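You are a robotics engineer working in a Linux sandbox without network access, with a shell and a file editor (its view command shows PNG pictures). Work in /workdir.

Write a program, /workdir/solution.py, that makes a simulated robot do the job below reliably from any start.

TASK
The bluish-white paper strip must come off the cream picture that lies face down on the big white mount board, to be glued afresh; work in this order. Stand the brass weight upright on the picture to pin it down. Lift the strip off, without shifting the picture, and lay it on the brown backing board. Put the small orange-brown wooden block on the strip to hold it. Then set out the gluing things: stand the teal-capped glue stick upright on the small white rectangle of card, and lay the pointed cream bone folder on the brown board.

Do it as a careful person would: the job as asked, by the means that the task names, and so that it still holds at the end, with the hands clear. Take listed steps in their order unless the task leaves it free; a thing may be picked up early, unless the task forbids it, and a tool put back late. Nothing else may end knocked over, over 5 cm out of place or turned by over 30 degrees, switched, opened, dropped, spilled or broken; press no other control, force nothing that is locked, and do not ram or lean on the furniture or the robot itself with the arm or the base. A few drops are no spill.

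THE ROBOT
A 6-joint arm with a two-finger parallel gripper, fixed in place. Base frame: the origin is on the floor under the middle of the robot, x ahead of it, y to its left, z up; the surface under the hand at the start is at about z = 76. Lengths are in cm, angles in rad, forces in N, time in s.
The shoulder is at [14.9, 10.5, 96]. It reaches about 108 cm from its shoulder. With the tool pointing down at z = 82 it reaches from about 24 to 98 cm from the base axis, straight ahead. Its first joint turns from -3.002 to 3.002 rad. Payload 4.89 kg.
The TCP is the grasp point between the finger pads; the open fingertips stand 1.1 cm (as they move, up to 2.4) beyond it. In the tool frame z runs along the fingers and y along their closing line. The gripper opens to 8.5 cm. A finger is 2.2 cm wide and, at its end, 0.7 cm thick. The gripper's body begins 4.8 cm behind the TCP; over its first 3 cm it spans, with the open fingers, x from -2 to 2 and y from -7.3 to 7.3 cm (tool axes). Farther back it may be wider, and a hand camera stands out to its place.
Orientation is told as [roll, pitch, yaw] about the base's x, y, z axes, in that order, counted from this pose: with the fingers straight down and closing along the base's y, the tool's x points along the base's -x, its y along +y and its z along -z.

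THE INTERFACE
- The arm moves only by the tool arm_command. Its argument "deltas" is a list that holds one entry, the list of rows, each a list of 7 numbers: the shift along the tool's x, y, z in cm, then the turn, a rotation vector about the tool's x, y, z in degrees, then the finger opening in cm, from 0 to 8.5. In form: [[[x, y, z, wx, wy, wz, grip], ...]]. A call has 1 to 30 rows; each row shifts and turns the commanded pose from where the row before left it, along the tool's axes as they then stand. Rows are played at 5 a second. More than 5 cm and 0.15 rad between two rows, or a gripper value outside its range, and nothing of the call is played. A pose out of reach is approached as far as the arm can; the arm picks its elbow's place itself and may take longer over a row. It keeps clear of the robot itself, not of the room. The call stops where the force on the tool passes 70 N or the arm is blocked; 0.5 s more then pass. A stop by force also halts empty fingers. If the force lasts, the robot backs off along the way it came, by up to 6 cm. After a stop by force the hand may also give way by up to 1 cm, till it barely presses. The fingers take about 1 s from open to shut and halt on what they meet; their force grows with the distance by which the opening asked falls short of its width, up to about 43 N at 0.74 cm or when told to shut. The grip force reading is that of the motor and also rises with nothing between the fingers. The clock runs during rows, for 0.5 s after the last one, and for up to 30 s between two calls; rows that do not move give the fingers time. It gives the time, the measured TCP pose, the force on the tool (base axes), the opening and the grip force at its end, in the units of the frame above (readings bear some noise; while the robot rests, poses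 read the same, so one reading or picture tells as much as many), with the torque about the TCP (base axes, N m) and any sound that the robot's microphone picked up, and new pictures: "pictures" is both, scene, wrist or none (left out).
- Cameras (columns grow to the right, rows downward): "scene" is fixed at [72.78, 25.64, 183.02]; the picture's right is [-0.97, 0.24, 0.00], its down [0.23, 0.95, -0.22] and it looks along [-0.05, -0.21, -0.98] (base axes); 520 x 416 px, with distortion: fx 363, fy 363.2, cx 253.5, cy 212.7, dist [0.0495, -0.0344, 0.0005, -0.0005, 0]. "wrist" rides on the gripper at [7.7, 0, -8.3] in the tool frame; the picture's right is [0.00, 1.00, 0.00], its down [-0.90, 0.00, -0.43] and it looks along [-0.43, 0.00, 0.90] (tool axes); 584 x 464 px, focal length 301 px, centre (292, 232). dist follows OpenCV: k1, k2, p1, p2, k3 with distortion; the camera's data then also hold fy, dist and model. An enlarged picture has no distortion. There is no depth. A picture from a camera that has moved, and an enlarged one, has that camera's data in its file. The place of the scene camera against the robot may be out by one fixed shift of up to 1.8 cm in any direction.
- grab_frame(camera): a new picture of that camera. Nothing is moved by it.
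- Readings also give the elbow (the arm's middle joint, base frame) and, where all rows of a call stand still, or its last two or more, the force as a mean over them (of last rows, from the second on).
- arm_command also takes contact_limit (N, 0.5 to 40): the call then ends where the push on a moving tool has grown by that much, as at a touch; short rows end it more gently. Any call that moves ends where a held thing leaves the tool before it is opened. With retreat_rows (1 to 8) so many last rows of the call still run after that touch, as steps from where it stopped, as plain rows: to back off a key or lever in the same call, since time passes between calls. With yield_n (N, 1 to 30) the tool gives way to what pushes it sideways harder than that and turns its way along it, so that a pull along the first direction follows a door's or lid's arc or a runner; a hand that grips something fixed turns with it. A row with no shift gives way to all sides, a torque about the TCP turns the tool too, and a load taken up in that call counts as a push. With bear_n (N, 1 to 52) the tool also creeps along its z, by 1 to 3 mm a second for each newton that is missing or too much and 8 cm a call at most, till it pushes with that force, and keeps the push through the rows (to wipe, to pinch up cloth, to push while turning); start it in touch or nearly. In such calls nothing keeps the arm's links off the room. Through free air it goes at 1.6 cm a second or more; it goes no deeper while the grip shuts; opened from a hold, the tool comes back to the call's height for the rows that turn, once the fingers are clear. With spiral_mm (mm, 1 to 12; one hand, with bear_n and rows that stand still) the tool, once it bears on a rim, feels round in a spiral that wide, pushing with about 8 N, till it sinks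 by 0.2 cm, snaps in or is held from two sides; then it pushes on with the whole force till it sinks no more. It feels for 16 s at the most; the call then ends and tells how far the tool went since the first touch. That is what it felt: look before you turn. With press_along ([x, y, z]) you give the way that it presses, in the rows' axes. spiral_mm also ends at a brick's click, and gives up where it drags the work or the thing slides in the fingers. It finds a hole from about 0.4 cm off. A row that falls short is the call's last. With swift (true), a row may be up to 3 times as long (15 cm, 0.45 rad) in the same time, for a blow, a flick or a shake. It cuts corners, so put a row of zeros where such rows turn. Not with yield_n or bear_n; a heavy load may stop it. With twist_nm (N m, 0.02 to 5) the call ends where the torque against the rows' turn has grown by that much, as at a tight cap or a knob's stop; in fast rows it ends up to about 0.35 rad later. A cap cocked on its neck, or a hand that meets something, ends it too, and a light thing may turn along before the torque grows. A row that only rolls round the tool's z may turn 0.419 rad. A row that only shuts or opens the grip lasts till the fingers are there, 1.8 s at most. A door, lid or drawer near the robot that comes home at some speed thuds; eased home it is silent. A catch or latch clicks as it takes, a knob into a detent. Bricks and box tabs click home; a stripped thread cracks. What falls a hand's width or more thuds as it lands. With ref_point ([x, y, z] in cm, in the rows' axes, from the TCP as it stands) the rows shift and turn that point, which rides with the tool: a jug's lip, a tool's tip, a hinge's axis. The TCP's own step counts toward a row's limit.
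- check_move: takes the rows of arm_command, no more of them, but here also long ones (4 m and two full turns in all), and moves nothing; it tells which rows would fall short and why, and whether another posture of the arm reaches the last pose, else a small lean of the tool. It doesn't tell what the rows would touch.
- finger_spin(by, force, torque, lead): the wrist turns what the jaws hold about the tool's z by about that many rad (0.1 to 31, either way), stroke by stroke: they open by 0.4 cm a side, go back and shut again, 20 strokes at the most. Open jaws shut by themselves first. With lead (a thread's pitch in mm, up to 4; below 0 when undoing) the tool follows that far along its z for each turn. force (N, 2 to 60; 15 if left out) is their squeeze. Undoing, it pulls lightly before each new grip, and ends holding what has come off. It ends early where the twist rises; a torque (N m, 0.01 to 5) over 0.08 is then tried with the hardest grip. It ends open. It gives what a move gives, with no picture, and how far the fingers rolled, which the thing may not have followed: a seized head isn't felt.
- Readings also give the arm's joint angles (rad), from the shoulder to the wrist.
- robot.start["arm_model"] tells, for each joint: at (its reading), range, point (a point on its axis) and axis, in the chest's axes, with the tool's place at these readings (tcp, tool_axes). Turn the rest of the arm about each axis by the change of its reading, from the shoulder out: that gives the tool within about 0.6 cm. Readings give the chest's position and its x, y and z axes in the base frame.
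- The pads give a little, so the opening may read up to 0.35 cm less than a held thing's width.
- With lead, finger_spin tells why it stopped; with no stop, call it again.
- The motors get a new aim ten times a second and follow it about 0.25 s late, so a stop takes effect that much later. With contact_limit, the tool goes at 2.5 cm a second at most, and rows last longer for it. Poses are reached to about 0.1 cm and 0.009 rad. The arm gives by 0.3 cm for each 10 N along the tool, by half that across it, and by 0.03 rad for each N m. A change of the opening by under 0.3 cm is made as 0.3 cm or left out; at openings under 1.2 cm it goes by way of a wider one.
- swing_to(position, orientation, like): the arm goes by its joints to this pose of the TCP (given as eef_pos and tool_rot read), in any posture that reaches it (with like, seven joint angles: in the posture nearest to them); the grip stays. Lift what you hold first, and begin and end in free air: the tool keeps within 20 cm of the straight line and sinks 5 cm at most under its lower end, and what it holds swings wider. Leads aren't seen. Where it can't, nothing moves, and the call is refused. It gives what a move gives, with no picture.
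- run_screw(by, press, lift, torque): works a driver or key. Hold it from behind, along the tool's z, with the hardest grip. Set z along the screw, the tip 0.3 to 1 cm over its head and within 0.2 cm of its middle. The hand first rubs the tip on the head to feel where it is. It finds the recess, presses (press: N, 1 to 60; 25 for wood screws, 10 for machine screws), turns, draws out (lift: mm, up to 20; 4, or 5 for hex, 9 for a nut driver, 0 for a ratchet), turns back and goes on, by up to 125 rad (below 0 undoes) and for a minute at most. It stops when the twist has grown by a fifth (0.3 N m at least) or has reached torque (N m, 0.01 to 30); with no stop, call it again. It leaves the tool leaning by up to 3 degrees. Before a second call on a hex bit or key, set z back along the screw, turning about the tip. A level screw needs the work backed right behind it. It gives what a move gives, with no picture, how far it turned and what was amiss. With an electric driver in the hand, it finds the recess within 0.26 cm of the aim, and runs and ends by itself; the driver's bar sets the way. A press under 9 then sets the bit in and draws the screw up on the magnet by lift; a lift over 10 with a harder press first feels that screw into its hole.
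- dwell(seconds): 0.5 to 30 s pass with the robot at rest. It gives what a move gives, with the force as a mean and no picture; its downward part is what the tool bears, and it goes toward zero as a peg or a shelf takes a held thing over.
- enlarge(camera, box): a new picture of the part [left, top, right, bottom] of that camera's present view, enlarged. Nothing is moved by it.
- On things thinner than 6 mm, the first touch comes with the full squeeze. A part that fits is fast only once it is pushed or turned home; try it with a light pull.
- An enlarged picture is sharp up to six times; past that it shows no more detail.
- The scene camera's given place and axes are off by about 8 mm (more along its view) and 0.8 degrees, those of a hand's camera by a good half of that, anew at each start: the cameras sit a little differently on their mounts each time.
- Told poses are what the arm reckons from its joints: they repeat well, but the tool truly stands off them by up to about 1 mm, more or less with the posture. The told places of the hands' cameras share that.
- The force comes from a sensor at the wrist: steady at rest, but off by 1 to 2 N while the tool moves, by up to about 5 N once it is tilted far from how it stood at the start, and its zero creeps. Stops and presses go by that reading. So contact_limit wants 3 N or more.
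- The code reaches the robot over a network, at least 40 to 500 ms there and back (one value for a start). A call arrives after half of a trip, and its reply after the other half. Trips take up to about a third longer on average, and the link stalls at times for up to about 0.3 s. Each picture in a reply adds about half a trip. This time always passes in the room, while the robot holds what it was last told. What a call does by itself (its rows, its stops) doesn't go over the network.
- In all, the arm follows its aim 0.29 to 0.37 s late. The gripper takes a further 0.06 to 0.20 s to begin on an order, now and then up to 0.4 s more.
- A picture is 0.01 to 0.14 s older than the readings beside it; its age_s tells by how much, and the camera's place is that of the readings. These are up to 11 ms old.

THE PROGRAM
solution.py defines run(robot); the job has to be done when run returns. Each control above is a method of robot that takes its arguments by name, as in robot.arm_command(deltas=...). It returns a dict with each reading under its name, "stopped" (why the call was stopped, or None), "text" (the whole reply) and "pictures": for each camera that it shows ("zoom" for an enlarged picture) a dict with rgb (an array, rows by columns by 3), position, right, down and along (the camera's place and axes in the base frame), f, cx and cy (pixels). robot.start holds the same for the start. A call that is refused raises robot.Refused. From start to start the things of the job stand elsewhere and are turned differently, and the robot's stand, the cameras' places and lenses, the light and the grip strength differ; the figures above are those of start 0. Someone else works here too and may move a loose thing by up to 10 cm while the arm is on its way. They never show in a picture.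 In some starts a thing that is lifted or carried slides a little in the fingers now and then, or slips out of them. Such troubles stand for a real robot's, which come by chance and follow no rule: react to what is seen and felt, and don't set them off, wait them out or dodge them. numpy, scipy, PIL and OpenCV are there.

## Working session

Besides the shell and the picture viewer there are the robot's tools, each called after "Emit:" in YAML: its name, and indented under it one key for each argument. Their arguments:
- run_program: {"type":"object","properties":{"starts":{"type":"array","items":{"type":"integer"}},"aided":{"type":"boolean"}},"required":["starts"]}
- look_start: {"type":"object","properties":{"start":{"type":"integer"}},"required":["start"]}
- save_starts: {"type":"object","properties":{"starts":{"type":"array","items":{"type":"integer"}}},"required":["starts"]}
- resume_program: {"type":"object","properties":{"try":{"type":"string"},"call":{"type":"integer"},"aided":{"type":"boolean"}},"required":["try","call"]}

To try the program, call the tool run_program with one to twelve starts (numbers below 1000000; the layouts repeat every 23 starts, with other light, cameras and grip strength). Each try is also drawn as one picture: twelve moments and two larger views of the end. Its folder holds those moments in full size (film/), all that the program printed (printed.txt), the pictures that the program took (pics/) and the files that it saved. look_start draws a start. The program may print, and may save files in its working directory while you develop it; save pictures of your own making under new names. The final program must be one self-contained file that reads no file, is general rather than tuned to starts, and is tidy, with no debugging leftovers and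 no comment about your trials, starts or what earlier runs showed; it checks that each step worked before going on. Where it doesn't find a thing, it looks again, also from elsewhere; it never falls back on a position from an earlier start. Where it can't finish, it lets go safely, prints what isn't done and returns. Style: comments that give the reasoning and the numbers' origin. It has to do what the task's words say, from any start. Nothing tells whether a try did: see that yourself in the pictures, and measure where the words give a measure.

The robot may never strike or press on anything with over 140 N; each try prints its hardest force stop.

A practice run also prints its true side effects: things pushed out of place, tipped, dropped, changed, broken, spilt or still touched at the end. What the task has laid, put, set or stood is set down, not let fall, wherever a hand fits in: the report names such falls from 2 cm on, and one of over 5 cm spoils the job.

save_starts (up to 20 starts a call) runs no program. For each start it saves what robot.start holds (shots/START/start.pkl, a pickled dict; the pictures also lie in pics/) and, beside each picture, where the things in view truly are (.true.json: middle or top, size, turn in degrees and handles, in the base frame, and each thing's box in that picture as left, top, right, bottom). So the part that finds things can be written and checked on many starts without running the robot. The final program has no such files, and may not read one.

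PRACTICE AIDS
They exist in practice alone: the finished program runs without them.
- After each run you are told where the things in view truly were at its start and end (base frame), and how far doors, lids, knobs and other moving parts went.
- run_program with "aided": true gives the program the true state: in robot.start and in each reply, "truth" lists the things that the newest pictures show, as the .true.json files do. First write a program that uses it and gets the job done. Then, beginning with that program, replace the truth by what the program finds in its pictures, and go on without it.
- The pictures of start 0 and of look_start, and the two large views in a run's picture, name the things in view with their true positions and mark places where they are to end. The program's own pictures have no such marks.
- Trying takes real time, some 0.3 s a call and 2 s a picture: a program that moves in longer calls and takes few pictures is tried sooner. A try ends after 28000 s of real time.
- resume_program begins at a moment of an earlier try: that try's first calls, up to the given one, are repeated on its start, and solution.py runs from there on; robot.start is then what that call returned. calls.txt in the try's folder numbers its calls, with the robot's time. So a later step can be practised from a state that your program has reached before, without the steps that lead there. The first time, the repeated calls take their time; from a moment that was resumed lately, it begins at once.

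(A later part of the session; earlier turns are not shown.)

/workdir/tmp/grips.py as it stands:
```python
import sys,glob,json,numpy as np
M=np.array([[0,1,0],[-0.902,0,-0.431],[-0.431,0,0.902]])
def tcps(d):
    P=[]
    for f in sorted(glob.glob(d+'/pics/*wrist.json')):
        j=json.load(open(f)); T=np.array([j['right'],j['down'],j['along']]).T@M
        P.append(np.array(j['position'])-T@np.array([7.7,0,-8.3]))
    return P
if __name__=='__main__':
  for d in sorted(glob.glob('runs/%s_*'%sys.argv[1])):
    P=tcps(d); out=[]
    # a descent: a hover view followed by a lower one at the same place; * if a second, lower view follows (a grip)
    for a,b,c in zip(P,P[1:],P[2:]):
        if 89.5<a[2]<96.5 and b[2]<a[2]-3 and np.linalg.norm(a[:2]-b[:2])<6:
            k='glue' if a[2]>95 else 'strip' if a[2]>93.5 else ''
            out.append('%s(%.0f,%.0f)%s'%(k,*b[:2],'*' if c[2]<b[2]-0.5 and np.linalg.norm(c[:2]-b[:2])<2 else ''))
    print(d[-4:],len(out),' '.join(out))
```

Emit:
run_program:
  starts: [3016,3017,3018,3019,3020,3021,3022,3023,3024,3025,3026,3027]
  aided: false

```text
start 3016: the program ran to its end; ended at 403 s after 178 calls; force stops 0; side effects: none; picture: runs/053_start3016/film.png
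truly, at the start (base frame, cm): brass paper weight middle [63.5, 1.1, 78.2], turned -28.0 degrees; watercolour picture middle [87.5, -22.0, 76.1], its own corners [[96.3, -35.8, 76.2], [95.2, -7.6, 76.2], [78.8, -8.2, 76.2], [79.9, -36.5, 76.2]], 100% lying open; picture's paper strip middle [80.7, -22.5, 76.2], its own corners [[84.2, -37.1, 76.3], [81.9, -7.5, 76.3], [77.2, -7.8, 76.2], [79.5, -37.5, 76.2]], 100% lying open; brown backing board middle [90.7, 28.0, 76.1], turned -99.0 degrees; pine offcut middle [58.6, -11.3, 76.7], turned -86.0 degrees; glue stick middle [68.7, -12.7, 80.8], turned -85.0 degrees; mount board offcut middle [46.0, -34.4, 76.1], turned 10.0 degrees; bone folder middle [66.2, -23.1, 76.3], turned -40.0 degrees; green pencil middle [49.5, -6.5, 76.4], turned 74.0 degrees; left turn button middle [59.7, 8.1, 79.2], turned to 0.0 degrees (shut 0.0, open 90.0); white mount board middle [87.4, -21.8, 76.1], turned 92.0 degrees; aluminium ruler middle [67.8, -48.3, 76.4], turned 92.0 degrees
truly, at the end (base frame, cm): brass paper weight middle [88.5, -28.7, 78.2], turned -117.0 degrees; watercolour picture middle [87.5, -22.0, 76.1], its own corners [[96.3, -35.8, 76.2], [95.1, -7.6, 76.2], [78.7, -8.2, 76.2], [79.9, -36.5, 76.2]], 100% lying open; picture's paper strip middle [91.0, 25.5, 76.4], its own corners [[91.1, 11.5, 76.4], [95.5, 38.7, 76.4], [91.0, 39.4, 76.3], [86.5, 12.2, 76.3]], 100% lying open; brown backing board middle [90.7, 28.0, 76.1], turned -99.0 degrees; pine offcut middle [90.4, 20.1, 77.0], turned 81.0 degrees; glue stick middle [45.9, -34.3, 81.0], turned -116.0 degrees; mount board offcut middle [46.0, -34.4, 76.1], turned 10.0 degrees; bone folder middle [83.2, 29.1, 76.6], turned 81.0 degrees; aluminium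 ruler middle [67.8, -48.3, 76.4], turned 92.0 degrees; green pencil middle [49.5, -6.5, 76.4], turned 74.0 degrees; eraser middle [80.7, -47.5, 76.9], turned 33.0 degrees
truly, parts that move: left turn button turns from 0 (shut) to 90 (open) degrees: 0 at the start, 0 to 0 on the way, 0 at the end; near turn button turns from 0 (shut) to 90 (open) degrees: 0 at the start, 0 to 0 on the way, 0 at the end; far turn button turns from 0 (shut) to 90 (open) degrees: 0 at the start, 0 to 0 on the way, 0 at the end; right turn button turns from 0 (shut) to 90 (open) degrees: 0 at the start, 0 to 0 on the way, 0 at the end

start 3017: the program ran to its end; ended at 322 s after 155 calls; force stops 0; side effects: none; picture: runs/053_start3017/film.png
truly, at the start (base frame, cm): brass paper weight middle [52.2, -45.1, 78.2], turned -81.0 degrees; watercolour picture middle [52.5, -22.9, 76.1], its own corners [[43.7, -9.1, 76.2], [44.8, -37.4, 76.2], [61.2, -36.8, 76.2], [60.1, -8.5, 76.2]], 100% lying open; picture's paper strip middle [59.3, -22.5, 76.2], its own corners [[55.8, -7.9, 76.3], [58.1, -37.5, 76.3], [62.8, -37.1, 76.2], [60.5, -7.5, 76.2]], 100% lying open; brown backing board middle [48.0, -71.8, 76.1], turned -106.0 degrees; pine offcut middle [77.2, -33.3, 76.7], turned 55.0 degrees; glue stick middle [67.5, -35.8, 80.8], turned -69.0 degrees; mount board offcut middle [88.7, -11.4, 76.1], turned -68.0 degrees; bone folder middle [73.8, -20.0, 76.3], turned 85.0 degrees; white mount board middle [52.6, -23.2, 76.1], turned -88.0 degrees; eraser middle [59.3, 2.6, 76.9], turned -147.0 degrees
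truly, at the end (base frame, cm): brass paper weight middle [51.7, -16.3, 78.2], turned -51.0 degrees; watercolour picture middle [52.5, -22.9, 76.1], its own corners [[43.7, -9.1, 76.2], [44.8, -37.4, 76.2], [61.2, -36.8, 76.2], [60.1, -8.5, 76.2]], 100% lying open; picture's paper strip middle [49.6, -73.2, 76.4], its own corners [[51.3, -59.1, 76.4], [43.4, -85.8, 76.4], [47.8, -87.2, 76.3], [55.8, -60.4, 76.3]], 100% lying open; brown backing board middle [48.0, -71.8, 76.1], turned -106.0 degrees; pine offcut middle [47.9, -78.8, 77.0], turned -107.0 degrees; glue stick middle [88.7, -11.3, 81.0], turned -39.0 degrees; mount board offcut middle [88.7, -11.4, 76.1], turned -68.0 degrees; bone folder middle [40.8, -69.7, 76.6], turned 73.0 degrees; aluminium ruler middle [72.2, 3.3, 76.4], turned -88.0 degrees; green pencil middle [90.5, -38.5, 76.4], turned -106.0 degrees; second length of tape middle [59.2, 10.4, 77.5], its own corners [[58.1, 9.0, 76.1], [59.5, 12.3, 76.1], [59.5, 11.9, 79.0], [58.2, 9.1, 79.0]], 19% lying open
truly, parts that move: left turn button turns from 0 (shut) to 90 (open) degrees: 0 at the start, 0 to 0 on the way, 0 at the end; near turn button turns from 0 (shut) to 90 (open) degrees: 0 at the start, 0 to 0 on the way, 0 at the end

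start 3018: the program ran to its end; ended at 335 s after 144 calls; force stops 0; side effects: none; picture: runs/053_start3018/film.png
truly, at the start (base frame, cm): brass paper weight middle [63.4, -3.5, 78.2], turned 99.0 degrees; watercolour picture middle [87.5, -22.1, 76.1], its own corners [[96.3, -35.9, 76.2], [95.2, -7.6, 76.2], [78.8, -8.2, 76.2], [79.9, -36.5, 76.2]], 100% lying open; picture's paper strip middle [80.7, -22.5, 76.2], its own corners [[84.2, -37.1, 76.3], [81.9, -7.5, 76.3], [77.2, -7.9, 76.2], [79.5, -37.5, 76.2]], 100% lying open; brown backing board middle [91.9, 24.2, 76.1], turned -112.0 degrees; pine offcut middle [59.2, -12.7, 76.7], turned 177.0 degrees; glue stick middle [60.8, -21.4, 80.8], turned -75.0 degrees; mount board offcut middle [55.3, -31.5, 76.1], turned 131.0 degrees; bone folder middle [71.9, -34.4, 76.3], turned 86.0 degrees; green pencil middle [49.5, -6.5, 76.4], turned 74.0 degrees; aluminium ruler middle [67.8, -48.3, 76.4], turned 92.0 degrees; eraser middle [80.7, -47.6, 76.9], turned 33.0 degrees; white mount board middle [87.4, -21.8, 76.1], turned 92.0 degrees; left turn button middle [59.7, 8.1, 79.2], turned to 0.0 degrees (shut 0.0, open 90.0); second length of tape middle [80.8, -55.4, 77.5], its own corners [[81.9, -54.0, 76.1], [80.5, -57.3, 76.1], [80.5, -56.9, 79.0], [81.8, -54.1, 79.0]], 19% lying open; third length of tape middle [83.6, -54.2, 77.5], its own corners [[85.1, -55.1, 76.1], [82.0, -54.0, 76.1], [81.9, -54.1, 79.0], [85.0, -55.0, 79.0]], 18% lying open
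truly, at the end (base frame, cm): brass paper weight middle [88.3, -28.7, 78.2], turned 69.0 degrees; watercolour picture middle [87.5, -22.1, 76.1], its own corners [[96.3, -35.9, 76.2], [95.2, -7.6, 76.2], [78.8, -8.2, 76.2], [79.9, -36.5, 76.2]], 100% lying open; picture's paper strip middle [91.8, 22.9, 76.4], its own corners [[88.4, 8.8, 76.4], [99.5, 35.2, 76.4], [95.3, 37.0, 76.3], [84.1, 10.6, 76.3]], 100% lying open; brown backing board middle [91.9, 24.2, 76.1], turned -112.0 degrees; pine offcut middle [89.3, 16.9, 77.0], turned -113.0 degrees; glue stick middle [55.3, -31.4, 81.0], turned -75.0 degrees; mount board offcut middle [55.3, -31.5, 76.1], turned 131.0 degrees; bone folder middle [84.8, 27.2, 76.6], turned -113.0 degrees; aluminium ruler middle [67.8, -48.3, 76.4], turned 92.0 degrees; green pencil middle [49.5, -6.5, 76.4], turned 74.0 degrees; eraser middle [80.7, -47.6, 76.9], turned 33.0 degrees; white mount board middle [87.4, -21.8, 76.1], turned 92.0 degrees; second length of tape middle [80.8, -55.4, 77.5], its own corners [[81.9, -54.0, 76.1], [80.5, -57.3, 76.1], [80.5, -56.9, 79.0], [81.8, -54.1, 79.0]], 19% lying open; third length of tape middle [83.6, -54.2, 77.5], its own corners [[85.1, -55.1, 76.1], [82.0, -54.0, 76.1], [81.9, -54.1, 79.0], [85.0, -55.0, 79.0]], 18% lying open; opened tape roll middle [82.9, -56.4, 77.5], turned 90.0 degrees
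truly, parts that move: left turn button turns from 0 (shut) to 90 (open) degrees: 0 at the start, 0 to 0 on the way, 0 at the end; near turn button turns from 0 (shut) to 90 (open) degrees: 0 at the start, 0 to 0 on the way, 0 at the end; far turn button turns from 0 (shut) to 90 (open) degrees: 0 at the start, 0 to 0 on the way, 0 at the end; right turn button turns from 0 (shut) to 90 (open) degrees: 0 at the start, 0 to 0 on the way, 0 at the end

start 3019: the program ran to its end; ended at 311 s after 174 calls; force stops 0; side effects: none; picture: runs/053_start3019/film.png
truly, at the start (base frame, cm): brass paper weight middle [65.2, -49.8, 78.2], turned -180.0 degrees; watercolour picture middle [56.2, -25.0, 76.1], its own corners [[59.8, -9.1, 76.2], [40.6, -29.8, 76.2], [52.6, -41.0, 76.2], [71.9, -20.2, 76.2]], 100% lying open; picture's paper strip middle [61.4, -29.5, 76.2], its own corners [[69.3, -16.8, 76.3], [50.0, -39.3, 76.3], [53.5, -42.3, 76.2], [72.8, -19.8, 76.2]], 100% lying open; brown backing board middle [25.5, -53.7, 76.1], turned -135.0 degrees; pine offcut middle [49.8, -51.2, 76.7], turned -140.0 degrees; glue stick middle [57.6, -62.6, 80.8], turned 16.0 degrees; mount board offcut middle [78.3, -45.2, 76.1], turned 46.0 degrees; bone folder middle [84.6, -32.2, 76.3], turned -11.0 degrees; white mount board middle [56.2, -25.3, 76.1], turned -133.0 degrees; left turn button middle [54.6, -66.0, 79.2], turned to 0.0 degrees (shut 0.0, open 90.0); near turn button middle [32.4, -72.4, 79.2], turned to 0.0 degrees (shut 0.0, open 90.0); green pencil middle [72.1, -62.9, 76.4], turned -151.0 degrees
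truly, at the end (base frame, cm): brass paper weight middle [60.4, -19.7, 78.2], turned -150.0 degrees; watercolour picture middle [56.2, -25.0, 76.1], its own corners [[59.8, -9.1, 76.2], [40.6, -29.8, 76.2], [52.6, -41.0, 76.2], [71.9, -20.2, 76.2]], 100% lying open; picture's paper strip middle [27.5, -54.5, 76.4], its own corners [[35.6, -42.9, 76.4], [16.1, -62.9, 76.4], [19.4, -66.1, 76.3], [38.9, -46.2, 76.3]], 100% lying open; brown backing board middle [25.5, -53.7, 76.1], turned -135.0 degrees; pine offcut middle [31.7, -50.3, 77.0], turned 45.0 degrees; glue stick middle [78.3, -45.1, 81.0], turned 46.0 degrees; mount board offcut middle [78.3, -45.2, 76.1], turned 46.0 degrees; bone folder middle [20.5, -48.3, 76.6], turned -135.0 degrees; green pencil middle [72.1, -62.9, 76.4], turned -151.0 degrees; aluminium ruler middle [88.8, -20.4, 76.4], turned -133.0 degrees; left turn button middle [54.6, -66.0, 79.2], turned to 0.0 degrees (shut 0.0, open 90.0); white mount board middle [56.2, -25.3, 76.1], turned -133.0 degrees; eraser middle [79.1, -11.8, 76.9], turned 168.0 degrees
truly, parts that move: left turn button turns from 0 (shut) to 90 (open) degrees: 0 at the start, 0 to 0 on the way, 0 at the end; near turn button turns from 0 (shut) to 90 (open) degrees: 0 at the start, 0 to 0 on the way, 0 at the end; far turn button turns from 0 (shut) to 90 (open) degrees: 0 at the start, 0 to 0 on the way, 0 at the end; right turn button turns from 0 (shut) to 90 (open) degrees: 0 at the start, 0 to 0 on the way, 0 at the end

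start 3020: the program ran to its end; ended at 340 s after 177 calls; force stops 0; side effects: none; picture: runs/053_start3020/film.png
truly, at the start (base frame, cm): brass paper weight middle [67.3, -3.0, 78.2], turned 55.0 degrees; watercolour picture middle [87.5, -27.0, 76.1], its own corners [[96.3, -40.8, 76.2], [95.2, -12.6, 76.2], [78.8, -13.2, 76.2], [79.9, -41.5, 76.2]], 100% lying open; picture's paper strip middle [80.7, -27.5, 76.2], its own corners [[84.2, -42.1, 76.3], [81.9, -12.5, 76.3], [77.2, -12.8, 76.2], [79.5, -42.5, 76.2]], 100% lying open; brown backing board middle [88.4, 24.3, 76.1], turned 97.0 degrees; pine offcut middle [48.4, -25.0, 76.7], turned 13.0 degrees; glue stick middle [72.3, -17.1, 80.8], turned 130.0 degrees; mount board offcut middle [59.5, -33.9, 76.1], turned -9.0 degrees; bone folder middle [68.2, -38.1, 76.3], turned -89.0 degrees; green pencil middle [49.5, -11.5, 76.4], turned 74.0 degrees; aluminium ruler middle [67.8, -53.3, 76.4], turned 92.0 degrees
truly, at the end (base frame, cm): brass paper weight middle [88.5, -33.8, 78.2], turned 109.0 degrees; watercolour picture middle [87.5, -27.0, 76.1], its own corners [[96.3, -40.8, 76.2], [95.2, -12.6, 76.2], [78.8, -13.2, 76.2], [79.9, -41.5, 76.2]], 100% lying open; picture's paper strip middle [90.2, 25.9, 76.4], its own corners [[94.3, 12.6, 76.4], [90.6, 39.9, 76.4], [86.0, 39.2, 76.3], [89.7, 12.0, 76.3]], 100% lying open; brown backing board middle [88.4, 24.3, 76.1], turned 97.0 degrees; pine offcut middle [89.5, 31.3, 77.0], turned 98.0 degrees; glue stick middle [59.6, -34.0, 81.0], turned 100.0 degrees; mount board offcut middle [59.5, -33.9, 76.1], turned -9.0 degrees; bone folder middle [80.9, 23.2, 76.6], turned 97.0 degrees; aluminium ruler middle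 [67.8, -53.3, 76.4], turned 92.0 degrees; green pencil middle [49.5, -11.5, 76.4], turned 74.0 degrees; eraser middle [80.7, -52.5, 76.9], turned 33.0 degrees; white mount board middle [87.4, -26.8, 76.1], turned 92.0 degrees; second length of tape middle [80.9, -60.4, 77.5], its own corners [[81.9, -59.0, 76.1], [80.5, -62.2, 76.1], [80.5, -61.8, 79.0], [81.9, -59.1, 79.0]], 19% lying open; third length of tape middle [83.6, -59.2, 77.5], its own corners [[85.1, -60.1, 76.1], [82.0, -59.0, 76.1], [81.9, -59.1, 79.0], [85.0, -60.0, 79.0]], 18% lying open; left turn button middle [59.7, 3.1, 79.2], turned to 0.0 degrees (shut 0.0, open 90.0); opened tape roll middle [82.9, -61.4, 77.5], turned 90.0 degrees
truly, parts that move: left turn button turns from 0 (shut) to 90 (open) degrees: 0 at the start, 0 to 0 on the way, 0 at the end; near turn button turns from 0 (shut) to 90 (open) degrees: 0 at the start, 0 to 0 on the way, 0 at the end; far turn button turns from 0 (shut) to 90 (open) degrees: 0 at the start, 0 to 0 on the way, 0 at the end; right turn button turns from 0 (shut) to 90 (open) degrees: 0 at the start, 0 to 0 on the way, 0 at the end

start 3021: the program ran to its end; ended at 387 s after 232 calls; force stops 0; side effects: none; picture: runs/053_start3021/film.png
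truly, at the start (base frame, cm): brass paper weight middle [72.5, -43.6, 78.2], turned -90.0 degrees; watercolour picture middle [57.5, -17.9, 76.1], its own corners [[48.7, -4.1, 76.2], [49.8, -32.4, 76.2], [66.2, -31.8, 76.2], [65.1, -3.5, 76.2]], 100% lying open; picture's paper strip middle [64.3, -17.5, 76.2], its own corners [[60.8, -2.9, 76.3], [63.1, -32.5, 76.3], [67.8, -32.1, 76.2], [65.5, -2.5, 76.2]], 100% lying open; brown backing board middle [53.7, -60.4, 76.1], turned 84.0 degrees; pine offcut middle [74.0, -7.0, 76.7], turned -153.0 degrees; glue stick middle [74.9, -32.2, 80.8], turned -27.0 degrees; mount board offcut middle [88.1, -17.3, 76.1], turned -99.0 degrees; bone folder middle [87.5, -2.5, 76.3], turned 32.0 degrees; white mount board middle [57.6, -18.2, 76.1], turned -88.0 degrees
truly, at the end (base frame, cm): brass paper weight middle [56.6, -11.2, 78.2], turned -61.0 degrees; watercolour picture middle [57.4, -18.0, 76.1], its own corners [[48.8, -4.1, 76.2], [49.7, -32.4, 76.2], [66.1, -31.8, 76.2], [65.2, -3.6, 76.2]], 100% lying open; picture's paper strip middle [55.7, -59.7, 76.4], its own corners [[54.8, -45.5, 76.4], [52.1, -73.5, 76.4], [56.7, -73.9, 76.3], [59.4, -46.0, 76.3]], 100% lying open; brown backing board middle [53.5, -60.4, 76.1], turned 84.0 degrees; pine offcut middle [56.2, -53.8, 77.0], turned 85.0 degrees; glue stick middle [88.1, -17.4, 81.0], turned -27.0 degrees; mount board offcut middle [88.1, -17.3, 76.1], turned -98.0 degrees; bone folder middle [45.9, -59.8, 76.6], turned -95.0 degrees; green pencil middle [95.5, -33.5, 76.4], turned -106.0 degrees; aluminium ruler middle [77.2, 8.3, 76.4], turned -88.0 degrees; left turn button middle [85.3, -48.1, 79.2], turned to 0.0 degrees (shut 0.0, open 90.0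); white mount board middle [57.6, -18.2, 76.1], turned -88.0 degrees; eraser middle [64.3, 7.6, 76.9], turned -147.0 degrees
truly, parts that move: left turn button turns from 0 (shut) to 90 (open) degrees: 0 at the start, 0 to 0 on the way, 0 at the end; near turn button turns from 0 (shut) to 90 (open) degrees: 0 at the start, 0 to 0 on the way, 0 at the end; far turn button turns from 0 (shut) to 90 (open) degrees: 0 at the start, 0 to 0 on the way, 0 at the end; right turn button turns from 0 (shut) to 90 (open) degrees: 0 at the start, 0 to 0 on the way, 0 at the end

start 3022: the program ran to its end; ended at 309 s after 167 calls; force stops 0; side effects: none; picture: runs/053_start3022/film.png
truly, at the start (base frame, cm): brass paper weight middle [87.1, 1.6, 78.2], turned 154.0 degrees; watercolour picture middle [92.5, -22.0, 76.1], its own corners [[101.3, -35.8, 76.2], [100.2, -7.6, 76.2], [83.8, -8.2, 76.2], [84.9, -36.5, 76.2]], 100% lying open; picture's paper strip middle [85.7, -22.5, 76.2], its own corners [[89.2, -37.1, 76.3], [86.9, -7.5, 76.3], [82.2, -7.8, 76.2], [84.5, -37.5, 76.2]], 100% lying open; brown backing board middle [99.1, 35.2, 76.1], turned -79.0 degrees; pine offcut middle [62.5, -35.0, 76.7], turned 137.0 degrees; glue stick middle [79.5, 14.4, 80.8], turned 171.0 degrees; mount board offcut middle [52.0, -22.2, 76.1], turned -92.0 degrees; bone folder middle [70.9, -14.9, 76.3], turned 35.0 degrees; green pencil middle [54.5, -6.5, 76.4], turned 74.0 degrees
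truly, at the end (base frame, cm): brass paper weight middle [92.1, -14.7, 78.2], turned 153.0 degrees; watercolour picture middle [92.5, -22.0, 76.1], its own corners [[101.3, -35.8, 76.2], [100.2, -7.6, 76.2], [83.8, -8.2, 76.2], [84.9, -36.5, 76.2]], 100% lying open; picture's paper strip middle [98.5, 35.2, 76.5], its own corners [[104.5, 22.7, 76.4], [98.5, 49.0, 76.4], [93.9, 48.5, 76.4], [100.1, 21.2, 76.3]], 100% lying open; brown backing board middle [99.1, 35.2, 76.1], turned -79.0 degrees; pine offcut middle [100.2, 27.4, 77.0], turned -168.0 degrees; glue stick middle [52.0, -22.1, 81.0], turned 140.0 degrees; mount board offcut middle [52.0, -22.2, 76.1], turned -92.0 degrees; bone folder middle [91.4, 27.6, 76.6], turned 101.0 degrees; green pencil middle [54.5, -6.5, 76.4], turned 74.0 degrees; left turn button middle [64.7, 8.1, 79.2], turned to 0.0 degrees (shut 0.0, open 90.0); aluminium ruler middle [72.8, -48.3, 76.4], turned 92.0 degrees
truly, parts that move: left turn button turns from 0 (shut) to 90 (open) degrees: 0 at the start, 0 to 0 on the way, 0 at the end; near turn button turns from 0 (shut) to 90 (open) degrees: 0 at the start, 0 to 0 on the way, 0 at the end; far turn button turns from 0 (shut) to 90 (open) degrees: 0 at the start, 0 to 0 on the way, 0 at the end; right turn button turns from 0 (shut) to 90 (open) degrees: 0 at the start, 0 to 0 on the way, 0 at the end

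start 3023: the program ran to its end; ended at 286 s after 159 calls; force stops 0; side effects: none; picture: runs/053_start3023/film.png
truly, at the start (base frame, cm): brass paper weight middle [70.9, -2.8, 78.2], turned -68.0 degrees; watercolour picture middle [87.5, -27.0, 76.1], its own corners [[96.3, -40.8, 76.2], [95.2, -12.6, 76.2], [78.8, -13.2, 76.2], [79.9, -41.5, 76.2]], 100% lying open; picture's paper strip middle [80.7, -27.5, 76.2], its own corners [[84.2, -42.1, 76.3], [81.9, -12.5, 76.3], [77.2, -12.8, 76.2], [79.5, -42.5, 76.2]], 100% lying open; brown backing board middle [89.0, 15.0, 76.1], turned 90.0 degrees; pine offcut middle [67.7, -14.9, 76.7], turned 153.0 degrees; glue stick middle [53.9, -24.2, 80.8], turned 119.0 degrees; mount board offcut middle [50.9, -35.6, 76.1], turned 70.0 degrees; bone folder middle [67.8, -27.0, 76.3], turned 56.0 degrees; green pencil middle [49.5, -11.5, 76.4], turned 74.0 degrees
truly, at the end (base frame, cm): brass paper weight middle [88.4, -33.9, 78.2], turned -39.0 degrees; watercolour picture middle [87.5, -27.0, 76.1], its own corners [[96.3, -40.8, 76.2], [95.1, -12.5, 76.2], [78.7, -13.2, 76.2], [79.9, -41.5, 76.2]], 100% lying open; picture's paper strip middle [91.0, 16.3, 76.4], its own corners [[93.6, 2.6, 76.4], [93.2, 30.0, 76.4], [88.6, 30.0, 76.3], [88.9, 2.5, 76.3]], 100% lying open; brown backing board middle [89.0, 15.0, 76.1], turned 90.0 degrees; pine offcut middle [91.1, 21.5, 77.0], turned -89.0 degrees; glue stick middle [50.9, -35.6, 81.0], turned 119.0 degrees; mount board offcut middle [50.9, -35.6, 76.1], turned 70.0 degrees; bone folder middle [81.5, 14.9, 76.6], turned 90.0 degrees; green pencil middle [49.5, -11.5, 76.4], turned 74.0 degrees; aluminium ruler middle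 [67.8, -53.3, 76.4], turned 92.0 degrees; eraser middle [80.7, -52.5, 76.9], turned 33.0 degrees; white mount board middle [87.4, -26.8, 76.1], turned 92.0 degrees
truly, parts that move: left turn button turns from 0 (shut) to 90 (open) degrees: 0 at the start, 0 to 0 on the way, 0 at the end; near turn button turns from 0 (shut) to 90 (open) degrees: 0 at the start, 0 to 0 on the way, 0 at the end; far turn button turns from 0 (shut) to 90 (open) degrees: 0 at the start, 0 to 0 on the way, 0 at the end; right turn button turns from 0 (shut) to 90 (open) degrees: 0 at the start, 0 to 0 on the way, 0 at the end

start 3024: the program ran to its end; ended at 356 s after 214 calls; force stops 0; side effects: none; picture: runs/053_start3024/film.png
truly, at the start (base frame, cm): brass paper weight middle [59.5, -11.0, 78.2], turned -7.0 degrees; watercolour picture middle [87.5, -27.1, 76.1], its own corners [[96.3, -40.9, 76.2], [95.2, -12.6, 76.2], [78.8, -13.2, 76.2], [79.9, -41.5, 76.2]], 100% lying open; picture's paper strip middle [80.7, -27.5, 76.2], its own corners [[84.2, -42.1, 76.3], [81.9, -12.5, 76.3], [77.2, -12.9, 76.2], [79.5, -42.5, 76.2]], 100% lying open; brown backing board middle [90.1, 21.7, 76.1], turned 82.0 degrees; pine offcut middle [67.0, -16.2, 76.7], turned -92.0 degrees; glue stick middle [74.3, -1.3, 80.8], turned -120.0 degrees; mount board offcut middle [57.7, -38.9, 76.1], turned 159.0 degrees; bone folder middle [71.2, -29.2, 76.3], turned -100.0 degrees; filler sheet middle [58.5, 22.1, 78.5], its own corners [[68.0, 6.6, 78.5], [68.0, 37.6, 78.5], [49.0, 37.6, 78.5], [49.0, 6.6, 78.5]], 100% lying open; white window mat middle [58.5, 22.1, 78.4], turned 90.0 degrees; far turn button middle [46.1, 20.9, 79.2], turned to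 0.0 degrees (shut 0.0, open 90.0); pine picture frame middle [58.5, 22.1, 77.5], turned 90.0 degrees; right turn button middle [57.3, 41.1, 79.2], turned to 0.0 degrees (shut 0.0, open 90.0); near turn button middle [70.9, 23.3, 79.2], turned to 0.0 degrees (shut 0.0, open 90.0); left turn button middle [59.7, 3.1, 79.2], turned to 0.0 degrees (shut 0.0, open 90.0)
truly, at the end (base frame, cm): brass paper weight middle [88.4, -33.8, 78.2], turned -6.0 degrees; watercolour picture middle [87.5, -27.1, 76.1], its own corners [[96.3, -40.9, 76.2], [95.1, -12.6, 76.2], [78.8, -13.3, 76.2], [79.9, -41.5, 76.2]], 100% lying open; picture's paper strip middle [92.0, 22.1, 76.4], its own corners [[92.0, 8.0, 76.4], [96.4, 35.6, 76.4], [91.8, 36.3, 76.3], [87.4, 8.8, 76.3]], 100% lying open; brown backing board middle [90.1, 21.7, 76.1], turned 82.0 degrees; pine offcut middle [90.9, 14.7, 77.0], turned 81.0 degrees; glue stick middle [57.8, -38.9, 81.0], turned -150.0 degrees; mount board offcut middle [57.7, -38.9, 76.1], turned 159.0 degrees; bone folder middle [82.6, 22.6, 76.6], turned 82.0 degrees; aluminium ruler middle [67.8, -53.3, 76.4], turned 92.0 degrees; eraser middle [80.7, -52.6, 76.9], turned 33.0 degrees; green pencil middle [49.5, -11.5, 76.4], turned 74.0 degrees; second length of tape middle [80.8, -60.4, 77.5], its own corners [[81.9, -59.0, 76.1], [80.5, -62.3, 76.1], [80.5, -61.9, 79.0], [81.8, -59.1, 79.0]], 19% lying open; third length of tape middle [83.6, -59.2, 77.5], its own corners [[85.1, -60.1, 76.1], [82.0, -59.0, 76.1], [81.9, -59.1, 79.0], [85.0, -60.0, 79.0]], 18% lying open; white mount board middle [87.4, -26.8, 76.1], turned 92.0 degrees; opened tape roll middle [82.9, -61.4, 77.5], turned 90.0 degrees; first length of tape middle [82.3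, -63.4, 77.6], its own corners [[80.5, -62.3, 76.1], [84.4, -63.4, 76.4], [84.5, -63.4, 79.0], [80.5, -62.0, 79.0]], 18% lying open
truly, parts that move: far turn button turns from 0 (shut) to 90 (open) degrees: 0 at the start, 0 to 0 on the way, 0 at the end; right turn button turns from 0 (shut) to 90 (open) degrees: 0 at the start, 0 to 0 on the way, 0 at the end; near turn button turns from 0 (shut) to 90 (open) degrees: 0 at the start, 0 to 0 on the way, 0 at the end; left turn button turns from 0 (shut) to 90 (open) degrees: 0 at the start, 0 to 0 on the way, 0 at the end

start 3025: the program ran to its end; ended at 259 s after 149 calls; force stops 0; side effects: none; picture: runs/053_start3025/film.png
truly, at the start (base frame, cm): brass paper weight middle [71.8, 1.7, 78.2], turned -67.0 degrees; watercolour picture middle [92.5, -22.1, 76.1], its own corners [[101.3, -35.9, 76.2], [100.2, -7.6, 76.2], [83.8, -8.2, 76.2], [84.9, -36.5, 76.2]], 100% lying open; picture's paper strip middle [85.7, -22.5, 76.2], its own corners [[89.2, -37.1, 76.3], [86.9, -7.5, 76.3], [82.2, -7.9, 76.2], [84.5, -37.5, 76.2]], 100% lying open; brown backing board middle [94.0, 20.0, 76.1], turned 90.0 degrees; pine offcut middle [85.5, 0.6, 76.7], turned -178.0 degrees; glue stick middle [66.8, -9.0, 80.8], turned 138.0 degrees; mount board offcut middle [56.3, -31.9, 76.1], turned -35.0 degrees; bone folder middle [72.8, -23.2, 76.3], turned 111.0 degrees; left turn button middle [64.7, 8.1, 79.2], turned to 0.0 degrees (shut 0.0, open 90.0); green pencil middle [54.5, -6.5, 76.4], turned 74.0 degrees; filler sheet middle [63.5, 27.1, 78.5], its own corners [[73.0, 11.6, 78.5], [73.0, 42.6, 78.5], [54.0, 42.6, 78.5], [54.0, 11.6, 78.5]], 100% lying open; white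 window mat middle [63.5, 27.1, 78.4], turned 90.0 degrees; far turn button middle [51.1, 25.9, 79.2], turned to 0.0 degrees (shut 0.0, open 90.0); pine picture frame middle [63.5, 27.1, 77.5], turned 90.0 degrees; near turn button middle [75.9, 28.3, 79.2], turned to 0.0 degrees (shut 0.0, open 90.0); white mount board middle [92.4, -21.8, 76.1], turned 92.0 degrees
truly, at the end (base frame, cm): brass paper weight middle [92.0, -14.9, 78.2], turned -5.0 degrees; watercolour picture middle [92.6, -22.1, 76.1], its own corners [[101.5, -35.8, 76.2], [100.1, -7.5, 76.2], [83.7, -8.3, 76.2], [85.1, -36.6, 76.2]], 100% lying open; picture's paper strip middle [93.3, 20.2, 76.4], its own corners [[95.7, 5.9, 76.4], [95.6, 34.5, 76.4], [91.0, 34.6, 76.3], [91.1, 5.8, 76.3]], 100% lying open; brown backing board middle [94.0, 20.1, 76.1], turned 90.0 degrees; pine offcut middle [93.3, 13.0, 77.0], turned -90.0 degrees; glue stick middle [56.3, -32.0, 81.0], turned 108.0 degrees; mount board offcut middle [56.3, -31.9, 76.1], turned -35.0 degrees; bone folder middle [86.2, 26.1, 76.6], turned -90.0 degrees; aluminium ruler middle [72.8, -48.3, 76.4], turned 92.0 degrees; green pencil middle [54.5, -6.5, 76.4], turned 74.0 degrees; eraser middle [85.7, -47.6, 76.9], turned 33.0 degrees; second length of tape middle [85.8, -55.4, 77.5], its own corners [[86.9, -54.0, 76.1], [85.5, -57.3, 76.1], [85.5, -56.9, 79.0], [86.8, -54.1, 79.0]], 19% lying open
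truly, parts that move: left turn button turns from 0 (shut) to 90 (open) degrees: 0 at the start, 0 to 0 on the way, 0 at the end; far turn button turns from 0 (shut) to 90 (open) degrees: 0 at the start, 0 to 0 on the way, 0 at the end; near turn button turns from 0 (shut) to 90 (open) degrees: 0 at the start, 0 to 0 on the way, 0 at the end; right turn button turns from 0 (shut) to 90 (open) degrees: 0 at the start, 0 to 0 on the way, 0 at the end

start 3026: the program ran to its end; ended at 300 s after 176 calls; force stops 0; side effects: none; picture: runs/053_start3026/film.png
truly, at the start (base frame, cm): brass paper weight middle [66.8, -9.6, 78.2], turned 138.0 degrees; watercolour picture middle [87.5, -27.0, 76.1], its own corners [[96.3, -40.8, 76.2], [95.2, -12.6, 76.2], [78.8, -13.2, 76.2], [79.9, -41.5, 76.2]], 100% lying open; picture's paper strip middle [80.7, -27.5, 76.2], its own corners [[84.2, -42.1, 76.3], [81.9, -12.5, 76.3], [77.2, -12.8, 76.2], [79.5, -42.5, 76.2]], 100% lying open; brown backing board middle [92.9, 16.6, 76.1], turned 106.0 degrees; pine offcut middle [62.5, -24.0, 76.7], turned -169.0 degrees; glue stick middle [63.5, -2.1, 80.8], turned 168.0 degrees; mount board offcut middle [61.7, -39.1, 76.1], turned -9.0 degrees; bone folder middle [69.5, -33.9, 76.3], turned 90.0 degrees; green pencil middle [49.5, -11.5, 76.4], turned 74.0 degrees; left turn button middle [59.7, 3.1, 79.2], turned to 0.0 degrees (shut 0.0, open 90.0)
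truly, at the end (base frame, cm): brass paper weight middle [88.4, -33.7, 78.2], turned 138.0 degrees; watercolour picture middle [87.5, -27.0, 76.1], its own corners [[96.3, -40.8, 76.2], [95.1, -12.5, 76.2], [78.7, -13.2, 76.2], [79.9, -41.5, 76.2]], 100% lying open; picture's paper strip middle [93.7, 15.3, 76.4], its own corners [[99.8, 2.8, 76.4], [92.0, 29.1, 76.4], [87.5, 27.8, 76.3], [95.3, 1.5, 76.3]], 100% lying open; brown backing board middle [92.9, 16.6, 76.1], turned 106.0 degrees; pine offcut middle [95.3, 10.1, 77.0], turned 106.0 degrees; glue stick middle [61.7, -39.1, 81.0], turned 140.0 degrees; mount board offcut middle [61.7, -39.1, 76.1], turned -9.0 degrees; bone folder middle [85.7, 14.6, 76.6], turned 106.0 degrees; aluminium ruler middle [67.8, -53.3, 76.4], turned 92.0 degrees; eraser middle [80.7, -52.5, 76.9], turned 33.0 degrees; second length of tape middle [80.9, -60.4, 77.5], its own corners [[81.9, -59.0, 76.1], [80.5, -62.2, 76.1], [80.5, -61.8, 79.0], [81.9, -59.1, 79.0]], 19% lying open; white mount board middle [87.4, -26.8, 76.1], turned 92.0 degrees; third length of tape middle [83.6, -59.2, 77.5], its own corners [[85.1, -60.1, 76.1], [82.0, -59.0, 76.1], [81.9, -59.1, 79.0], [85.0, -60.0, 79.0]], 18% lying open; green pencil middle [49.5, -11.5, 76.4], turned 74.0 degrees; opened tape roll middle [82.9, -61.4, 77.5], turned 90.0 degrees; first length of tape middle [82.3, -63.3, 77.6], its own corners [[80.5, -62.3, 76.1], [84.4, -63.3, 76.4], [84.6, -63.4, 79.0], [80.5, -61.9, 79.0]], 18% lying open
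truly, parts that move: left turn button turns from 0 (shut) to 90 (open) degrees: 0 at the start, 0 to 0 on the way, 0 at the end; near turn button turns from 0 (shut) to 90 (open) degrees: 0 at the start, 0 to 0 on the way, 0 at the end; far turn button turns from 0 (shut) to 90 (open) degrees: 0 at the start, 0 to 0 on the way, 0 at the end; right turn button turns from 0 (shut) to 90 (open) degrees: 0 at the start, 0 to 0 on the way, 0 at the end

start 3027: the program ran to its end; ended at 309 s after 156 calls; force stops 0; side effects: none; picture: runs/053_start3027/film.png
truly, at the start (base frame, cm): brass paper weight middle [65.5, -22.4, 78.2], turned -157.0 degrees; watercolour picture middle [92.5, -32.1, 76.1], its own corners [[101.3, -45.9, 76.2], [100.2, -17.6, 76.2], [83.8, -18.2, 76.2], [84.9, -46.5, 76.2]], 100% lying open; picture's paper strip middle [85.7, -32.5, 76.2], its own corners [[89.2, -47.1, 76.3], [86.9, -17.5, 76.3], [82.2, -17.9, 76.2], [84.5, -47.5, 76.2]], 100% lying open; brown backing board middle [94.8, 14.8, 76.1], turned -106.0 degrees; pine offcut middle [59.6, -5.7, 76.7], turned 0.0 degrees; glue stick middle [53.8, -28.8, 80.8], turned -154.0 degrees; mount board offcut middle [64.6, -35.6, 76.1], turned -128.0 degrees; bone folder middle [71.3, -47.6, 76.3], turned -7.0 degrees
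truly, at the end (base frame, cm): brass paper weight middle [92.1, -25.0, 78.2], turned -156.0 degrees; watercolour picture middle [92.5, -32.1, 76.1], its own corners [[101.2, -45.9, 76.2], [100.2, -17.6, 76.2], [83.8, -18.2, 76.2], [84.8, -46.5, 76.2]], 100% lying open; picture's paper strip middle [94.2, 16.3, 76.4], its own corners [[92.6, 2.5, 76.4], [100.2, 28.8, 76.4], [95.8, 30.1, 76.3], [88.1, 3.8, 76.3]], 100% lying open; brown backing board middle [94.8, 14.8, 76.1], turned -106.0 degrees; pine offcut middle [96.6, 24.1, 77.0], turned -106.0 degrees; glue stick middle [64.8, -35.7, 81.0], turned -155.0 degrees; mount board offcut middle [64.6, -35.6, 76.1], turned -128.0 degrees; bone folder middle [89.0, 22.4, 76.6], turned 74.0 degrees; green pencil middle [54.5, -16.5, 76.4], turned 74.0 degrees; aluminium ruler middle [72.8, -58.3, 76.4], turned 92.0 degrees; white mount board middle [92.4, -31.8, 76.1], turned 92.0 degrees; eraser middle [85.7, -57.6, 76.9], turned 33.0 degrees; left turn button middle [64.7, -1.9, 79.2], turned to 0.0 degrees (shut 0.0, open 90.0); second length of tape middle [85.8, -65.4, 77.5], its own corners [[86.9, -64.0, 76.1], [85.5, -67.3, 76.1], [85.5, -66.9, 79.0], [86.8, -64.1, 79.0]], 19% lying open; third length of tape middle [88.6, -64.2, 77.5], its own corners [[90.1, -65.1, 76.1], [87.0, -64.0, 76.1], [86.9, -64.1, 79.0], [90.0, -65.0, 79.0]], 18% lying open
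truly, parts that move: left turn button turns from 0 (shut) to 90 (open) degrees: 0 at the start, 0 to 0 on the way, 0 at the end; far turn button turns from 0 (shut) to 90 (open) degrees: 0 at the start, 0 to 0 on the way, 0 at the end; near turn button turns from 0 (shut) to 90 (open) degrees: 0 at the start, 0 to 0 on the way, 0 at the end; right turn button turns from 0 (shut) to 90 (open) degrees: 0 at the start, 0 to 0 on the way, 0 at the end
```

```bash
cd /workdir && md5sum solution.py && python3 tmp/grips.py 053; ls runs | tail -15; wc -l solution.py
```

```text
923b441bfb2513bd13f15fe0495fb9c9  solution.py
3016 6 (64,1)* strip(81,-22) (59,-11)* glue(69,-13)* (66,-23)* (70,-16)*
3017 5 (52,-45)* strip(59,-22) (77,-33)* glue(67,-36)* (74,-20)*
3018 5 (63,-3)* strip(81,-22) (57,-12)* glue(61,-21)* (72,-34)*
3019 6 (65,-50)* strip(62,-30) (50,-51)* glue(58,-63)* (85,-32)* (19,-47)*
3020 7 (67,-3) (61,-2)* strip(81,-28) (49,-25)* glue(72,-17)* (68,-38)* (81,22)*
3021 8 (72,-44)* (69,-45)* strip(64,-18) (74,-7)* glue(75,-32)* (87,-2)* (83,-3)* (83,-3)*
3022 5 (87,2)* strip(86,-22) (62,-34)* glue(79,14)* (71,-15)*
3023 6 (71,-3)* strip(81,-28) (68,-15)* glue(54,-24)* (68,-27)* (68,-24)*
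3024 5 (60,-11)* strip(81,-28) (67,-16)* glue(74,-1)* (71,-29)*
3025 5 (72,2)* strip(85,-23) (85,1)* glue(67,-9)* (73,-23)*
3026 6 (67,-10)* strip(81,-28) (63,-24)* glue(63,-2)* glue(63,-36)* (69,-34)*
3027 5 (66,-23)* strip(86,-33) (60,-6)* glue(54,-29)* (71,-48)*
052_start2021
052_start2022
052_start2023
053_start3016
053_start3017
053_start3018
053_start3019
053_start3020
053_start3021
053_start3022
053_start3023
053_start3024
053_start3025
053_start3026
053_start3027
1399 solution.py
```

```bash
cd /workdir && cat tmp/grips.py; for s in 3016 3019 3020 3021 3023 3024 3026; do echo == $s; cat runs/053_start$s/printed.txt | head -30; done
```

```text
import sys,glob,json,numpy as np
M=np.array([[0,1,0],[-0.902,0,-0.431],[-0.431,0,0.902]])
def tcps(d):
    P=[]
    for f in sorted(glob.glob(d+'/pics/*wrist.json')):
        j=json.load(open(f)); T=np.array([j['right'],j['down'],j['along']]).T@M
        P.append(np.array(j['position'])-T@np.array([7.7,0,-8.3]))
    return P
if __name__=='__main__':
  for d in sorted(glob.glob('runs/%s_*'%sys.argv[1])):
    P=tcps(d); out=[]
    # a descent: a hover view followed by a lower one at the same place; * if a second, lower view follows (a grip)
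    for a,b,c in zip(P,P[1:],P[2:]):
        if 89.5<a[2]<96.5 and b[2]<a[2]-3 and np.linalg.norm(a[:2]-b[:2])<6:
            k='glue' if a[2]>95 else 'strip' if a[2]>93.5 else ''
            out.append('%s(%.0f,%.0f)%s'%(k,*b[:2],'*' if c[2]<b[2]-0.5 and np.linalg.norm(c[:2]-b[:2])<2 else ''))
    print(d[-4:],len(out),' '.join(out))
== 3016
== 3019
== 3020
== 3021
== 3023
== 3024
== 3026
```

```bash
cd /workdir && python3 - <<'E'
from PIL import Image, ImageDraw
import glob
fs=sorted(glob.glob('runs/053_*/film.png'))
W,H=500,400
M=Image.new('RGB',(W*4,H*3))
for i,f in enumerate(fs):
    im=Image.open(f).convert('RGB').crop((70,600,570,1000))
    ImageDraw.Draw(im).text((5,5),f.split('/')[1],fill=(255,255,0))
    M.paste(im,((i%4)*W,(i//4)*H))
M.save('tmp/end053.png')
E
```

```text
(no output)
```

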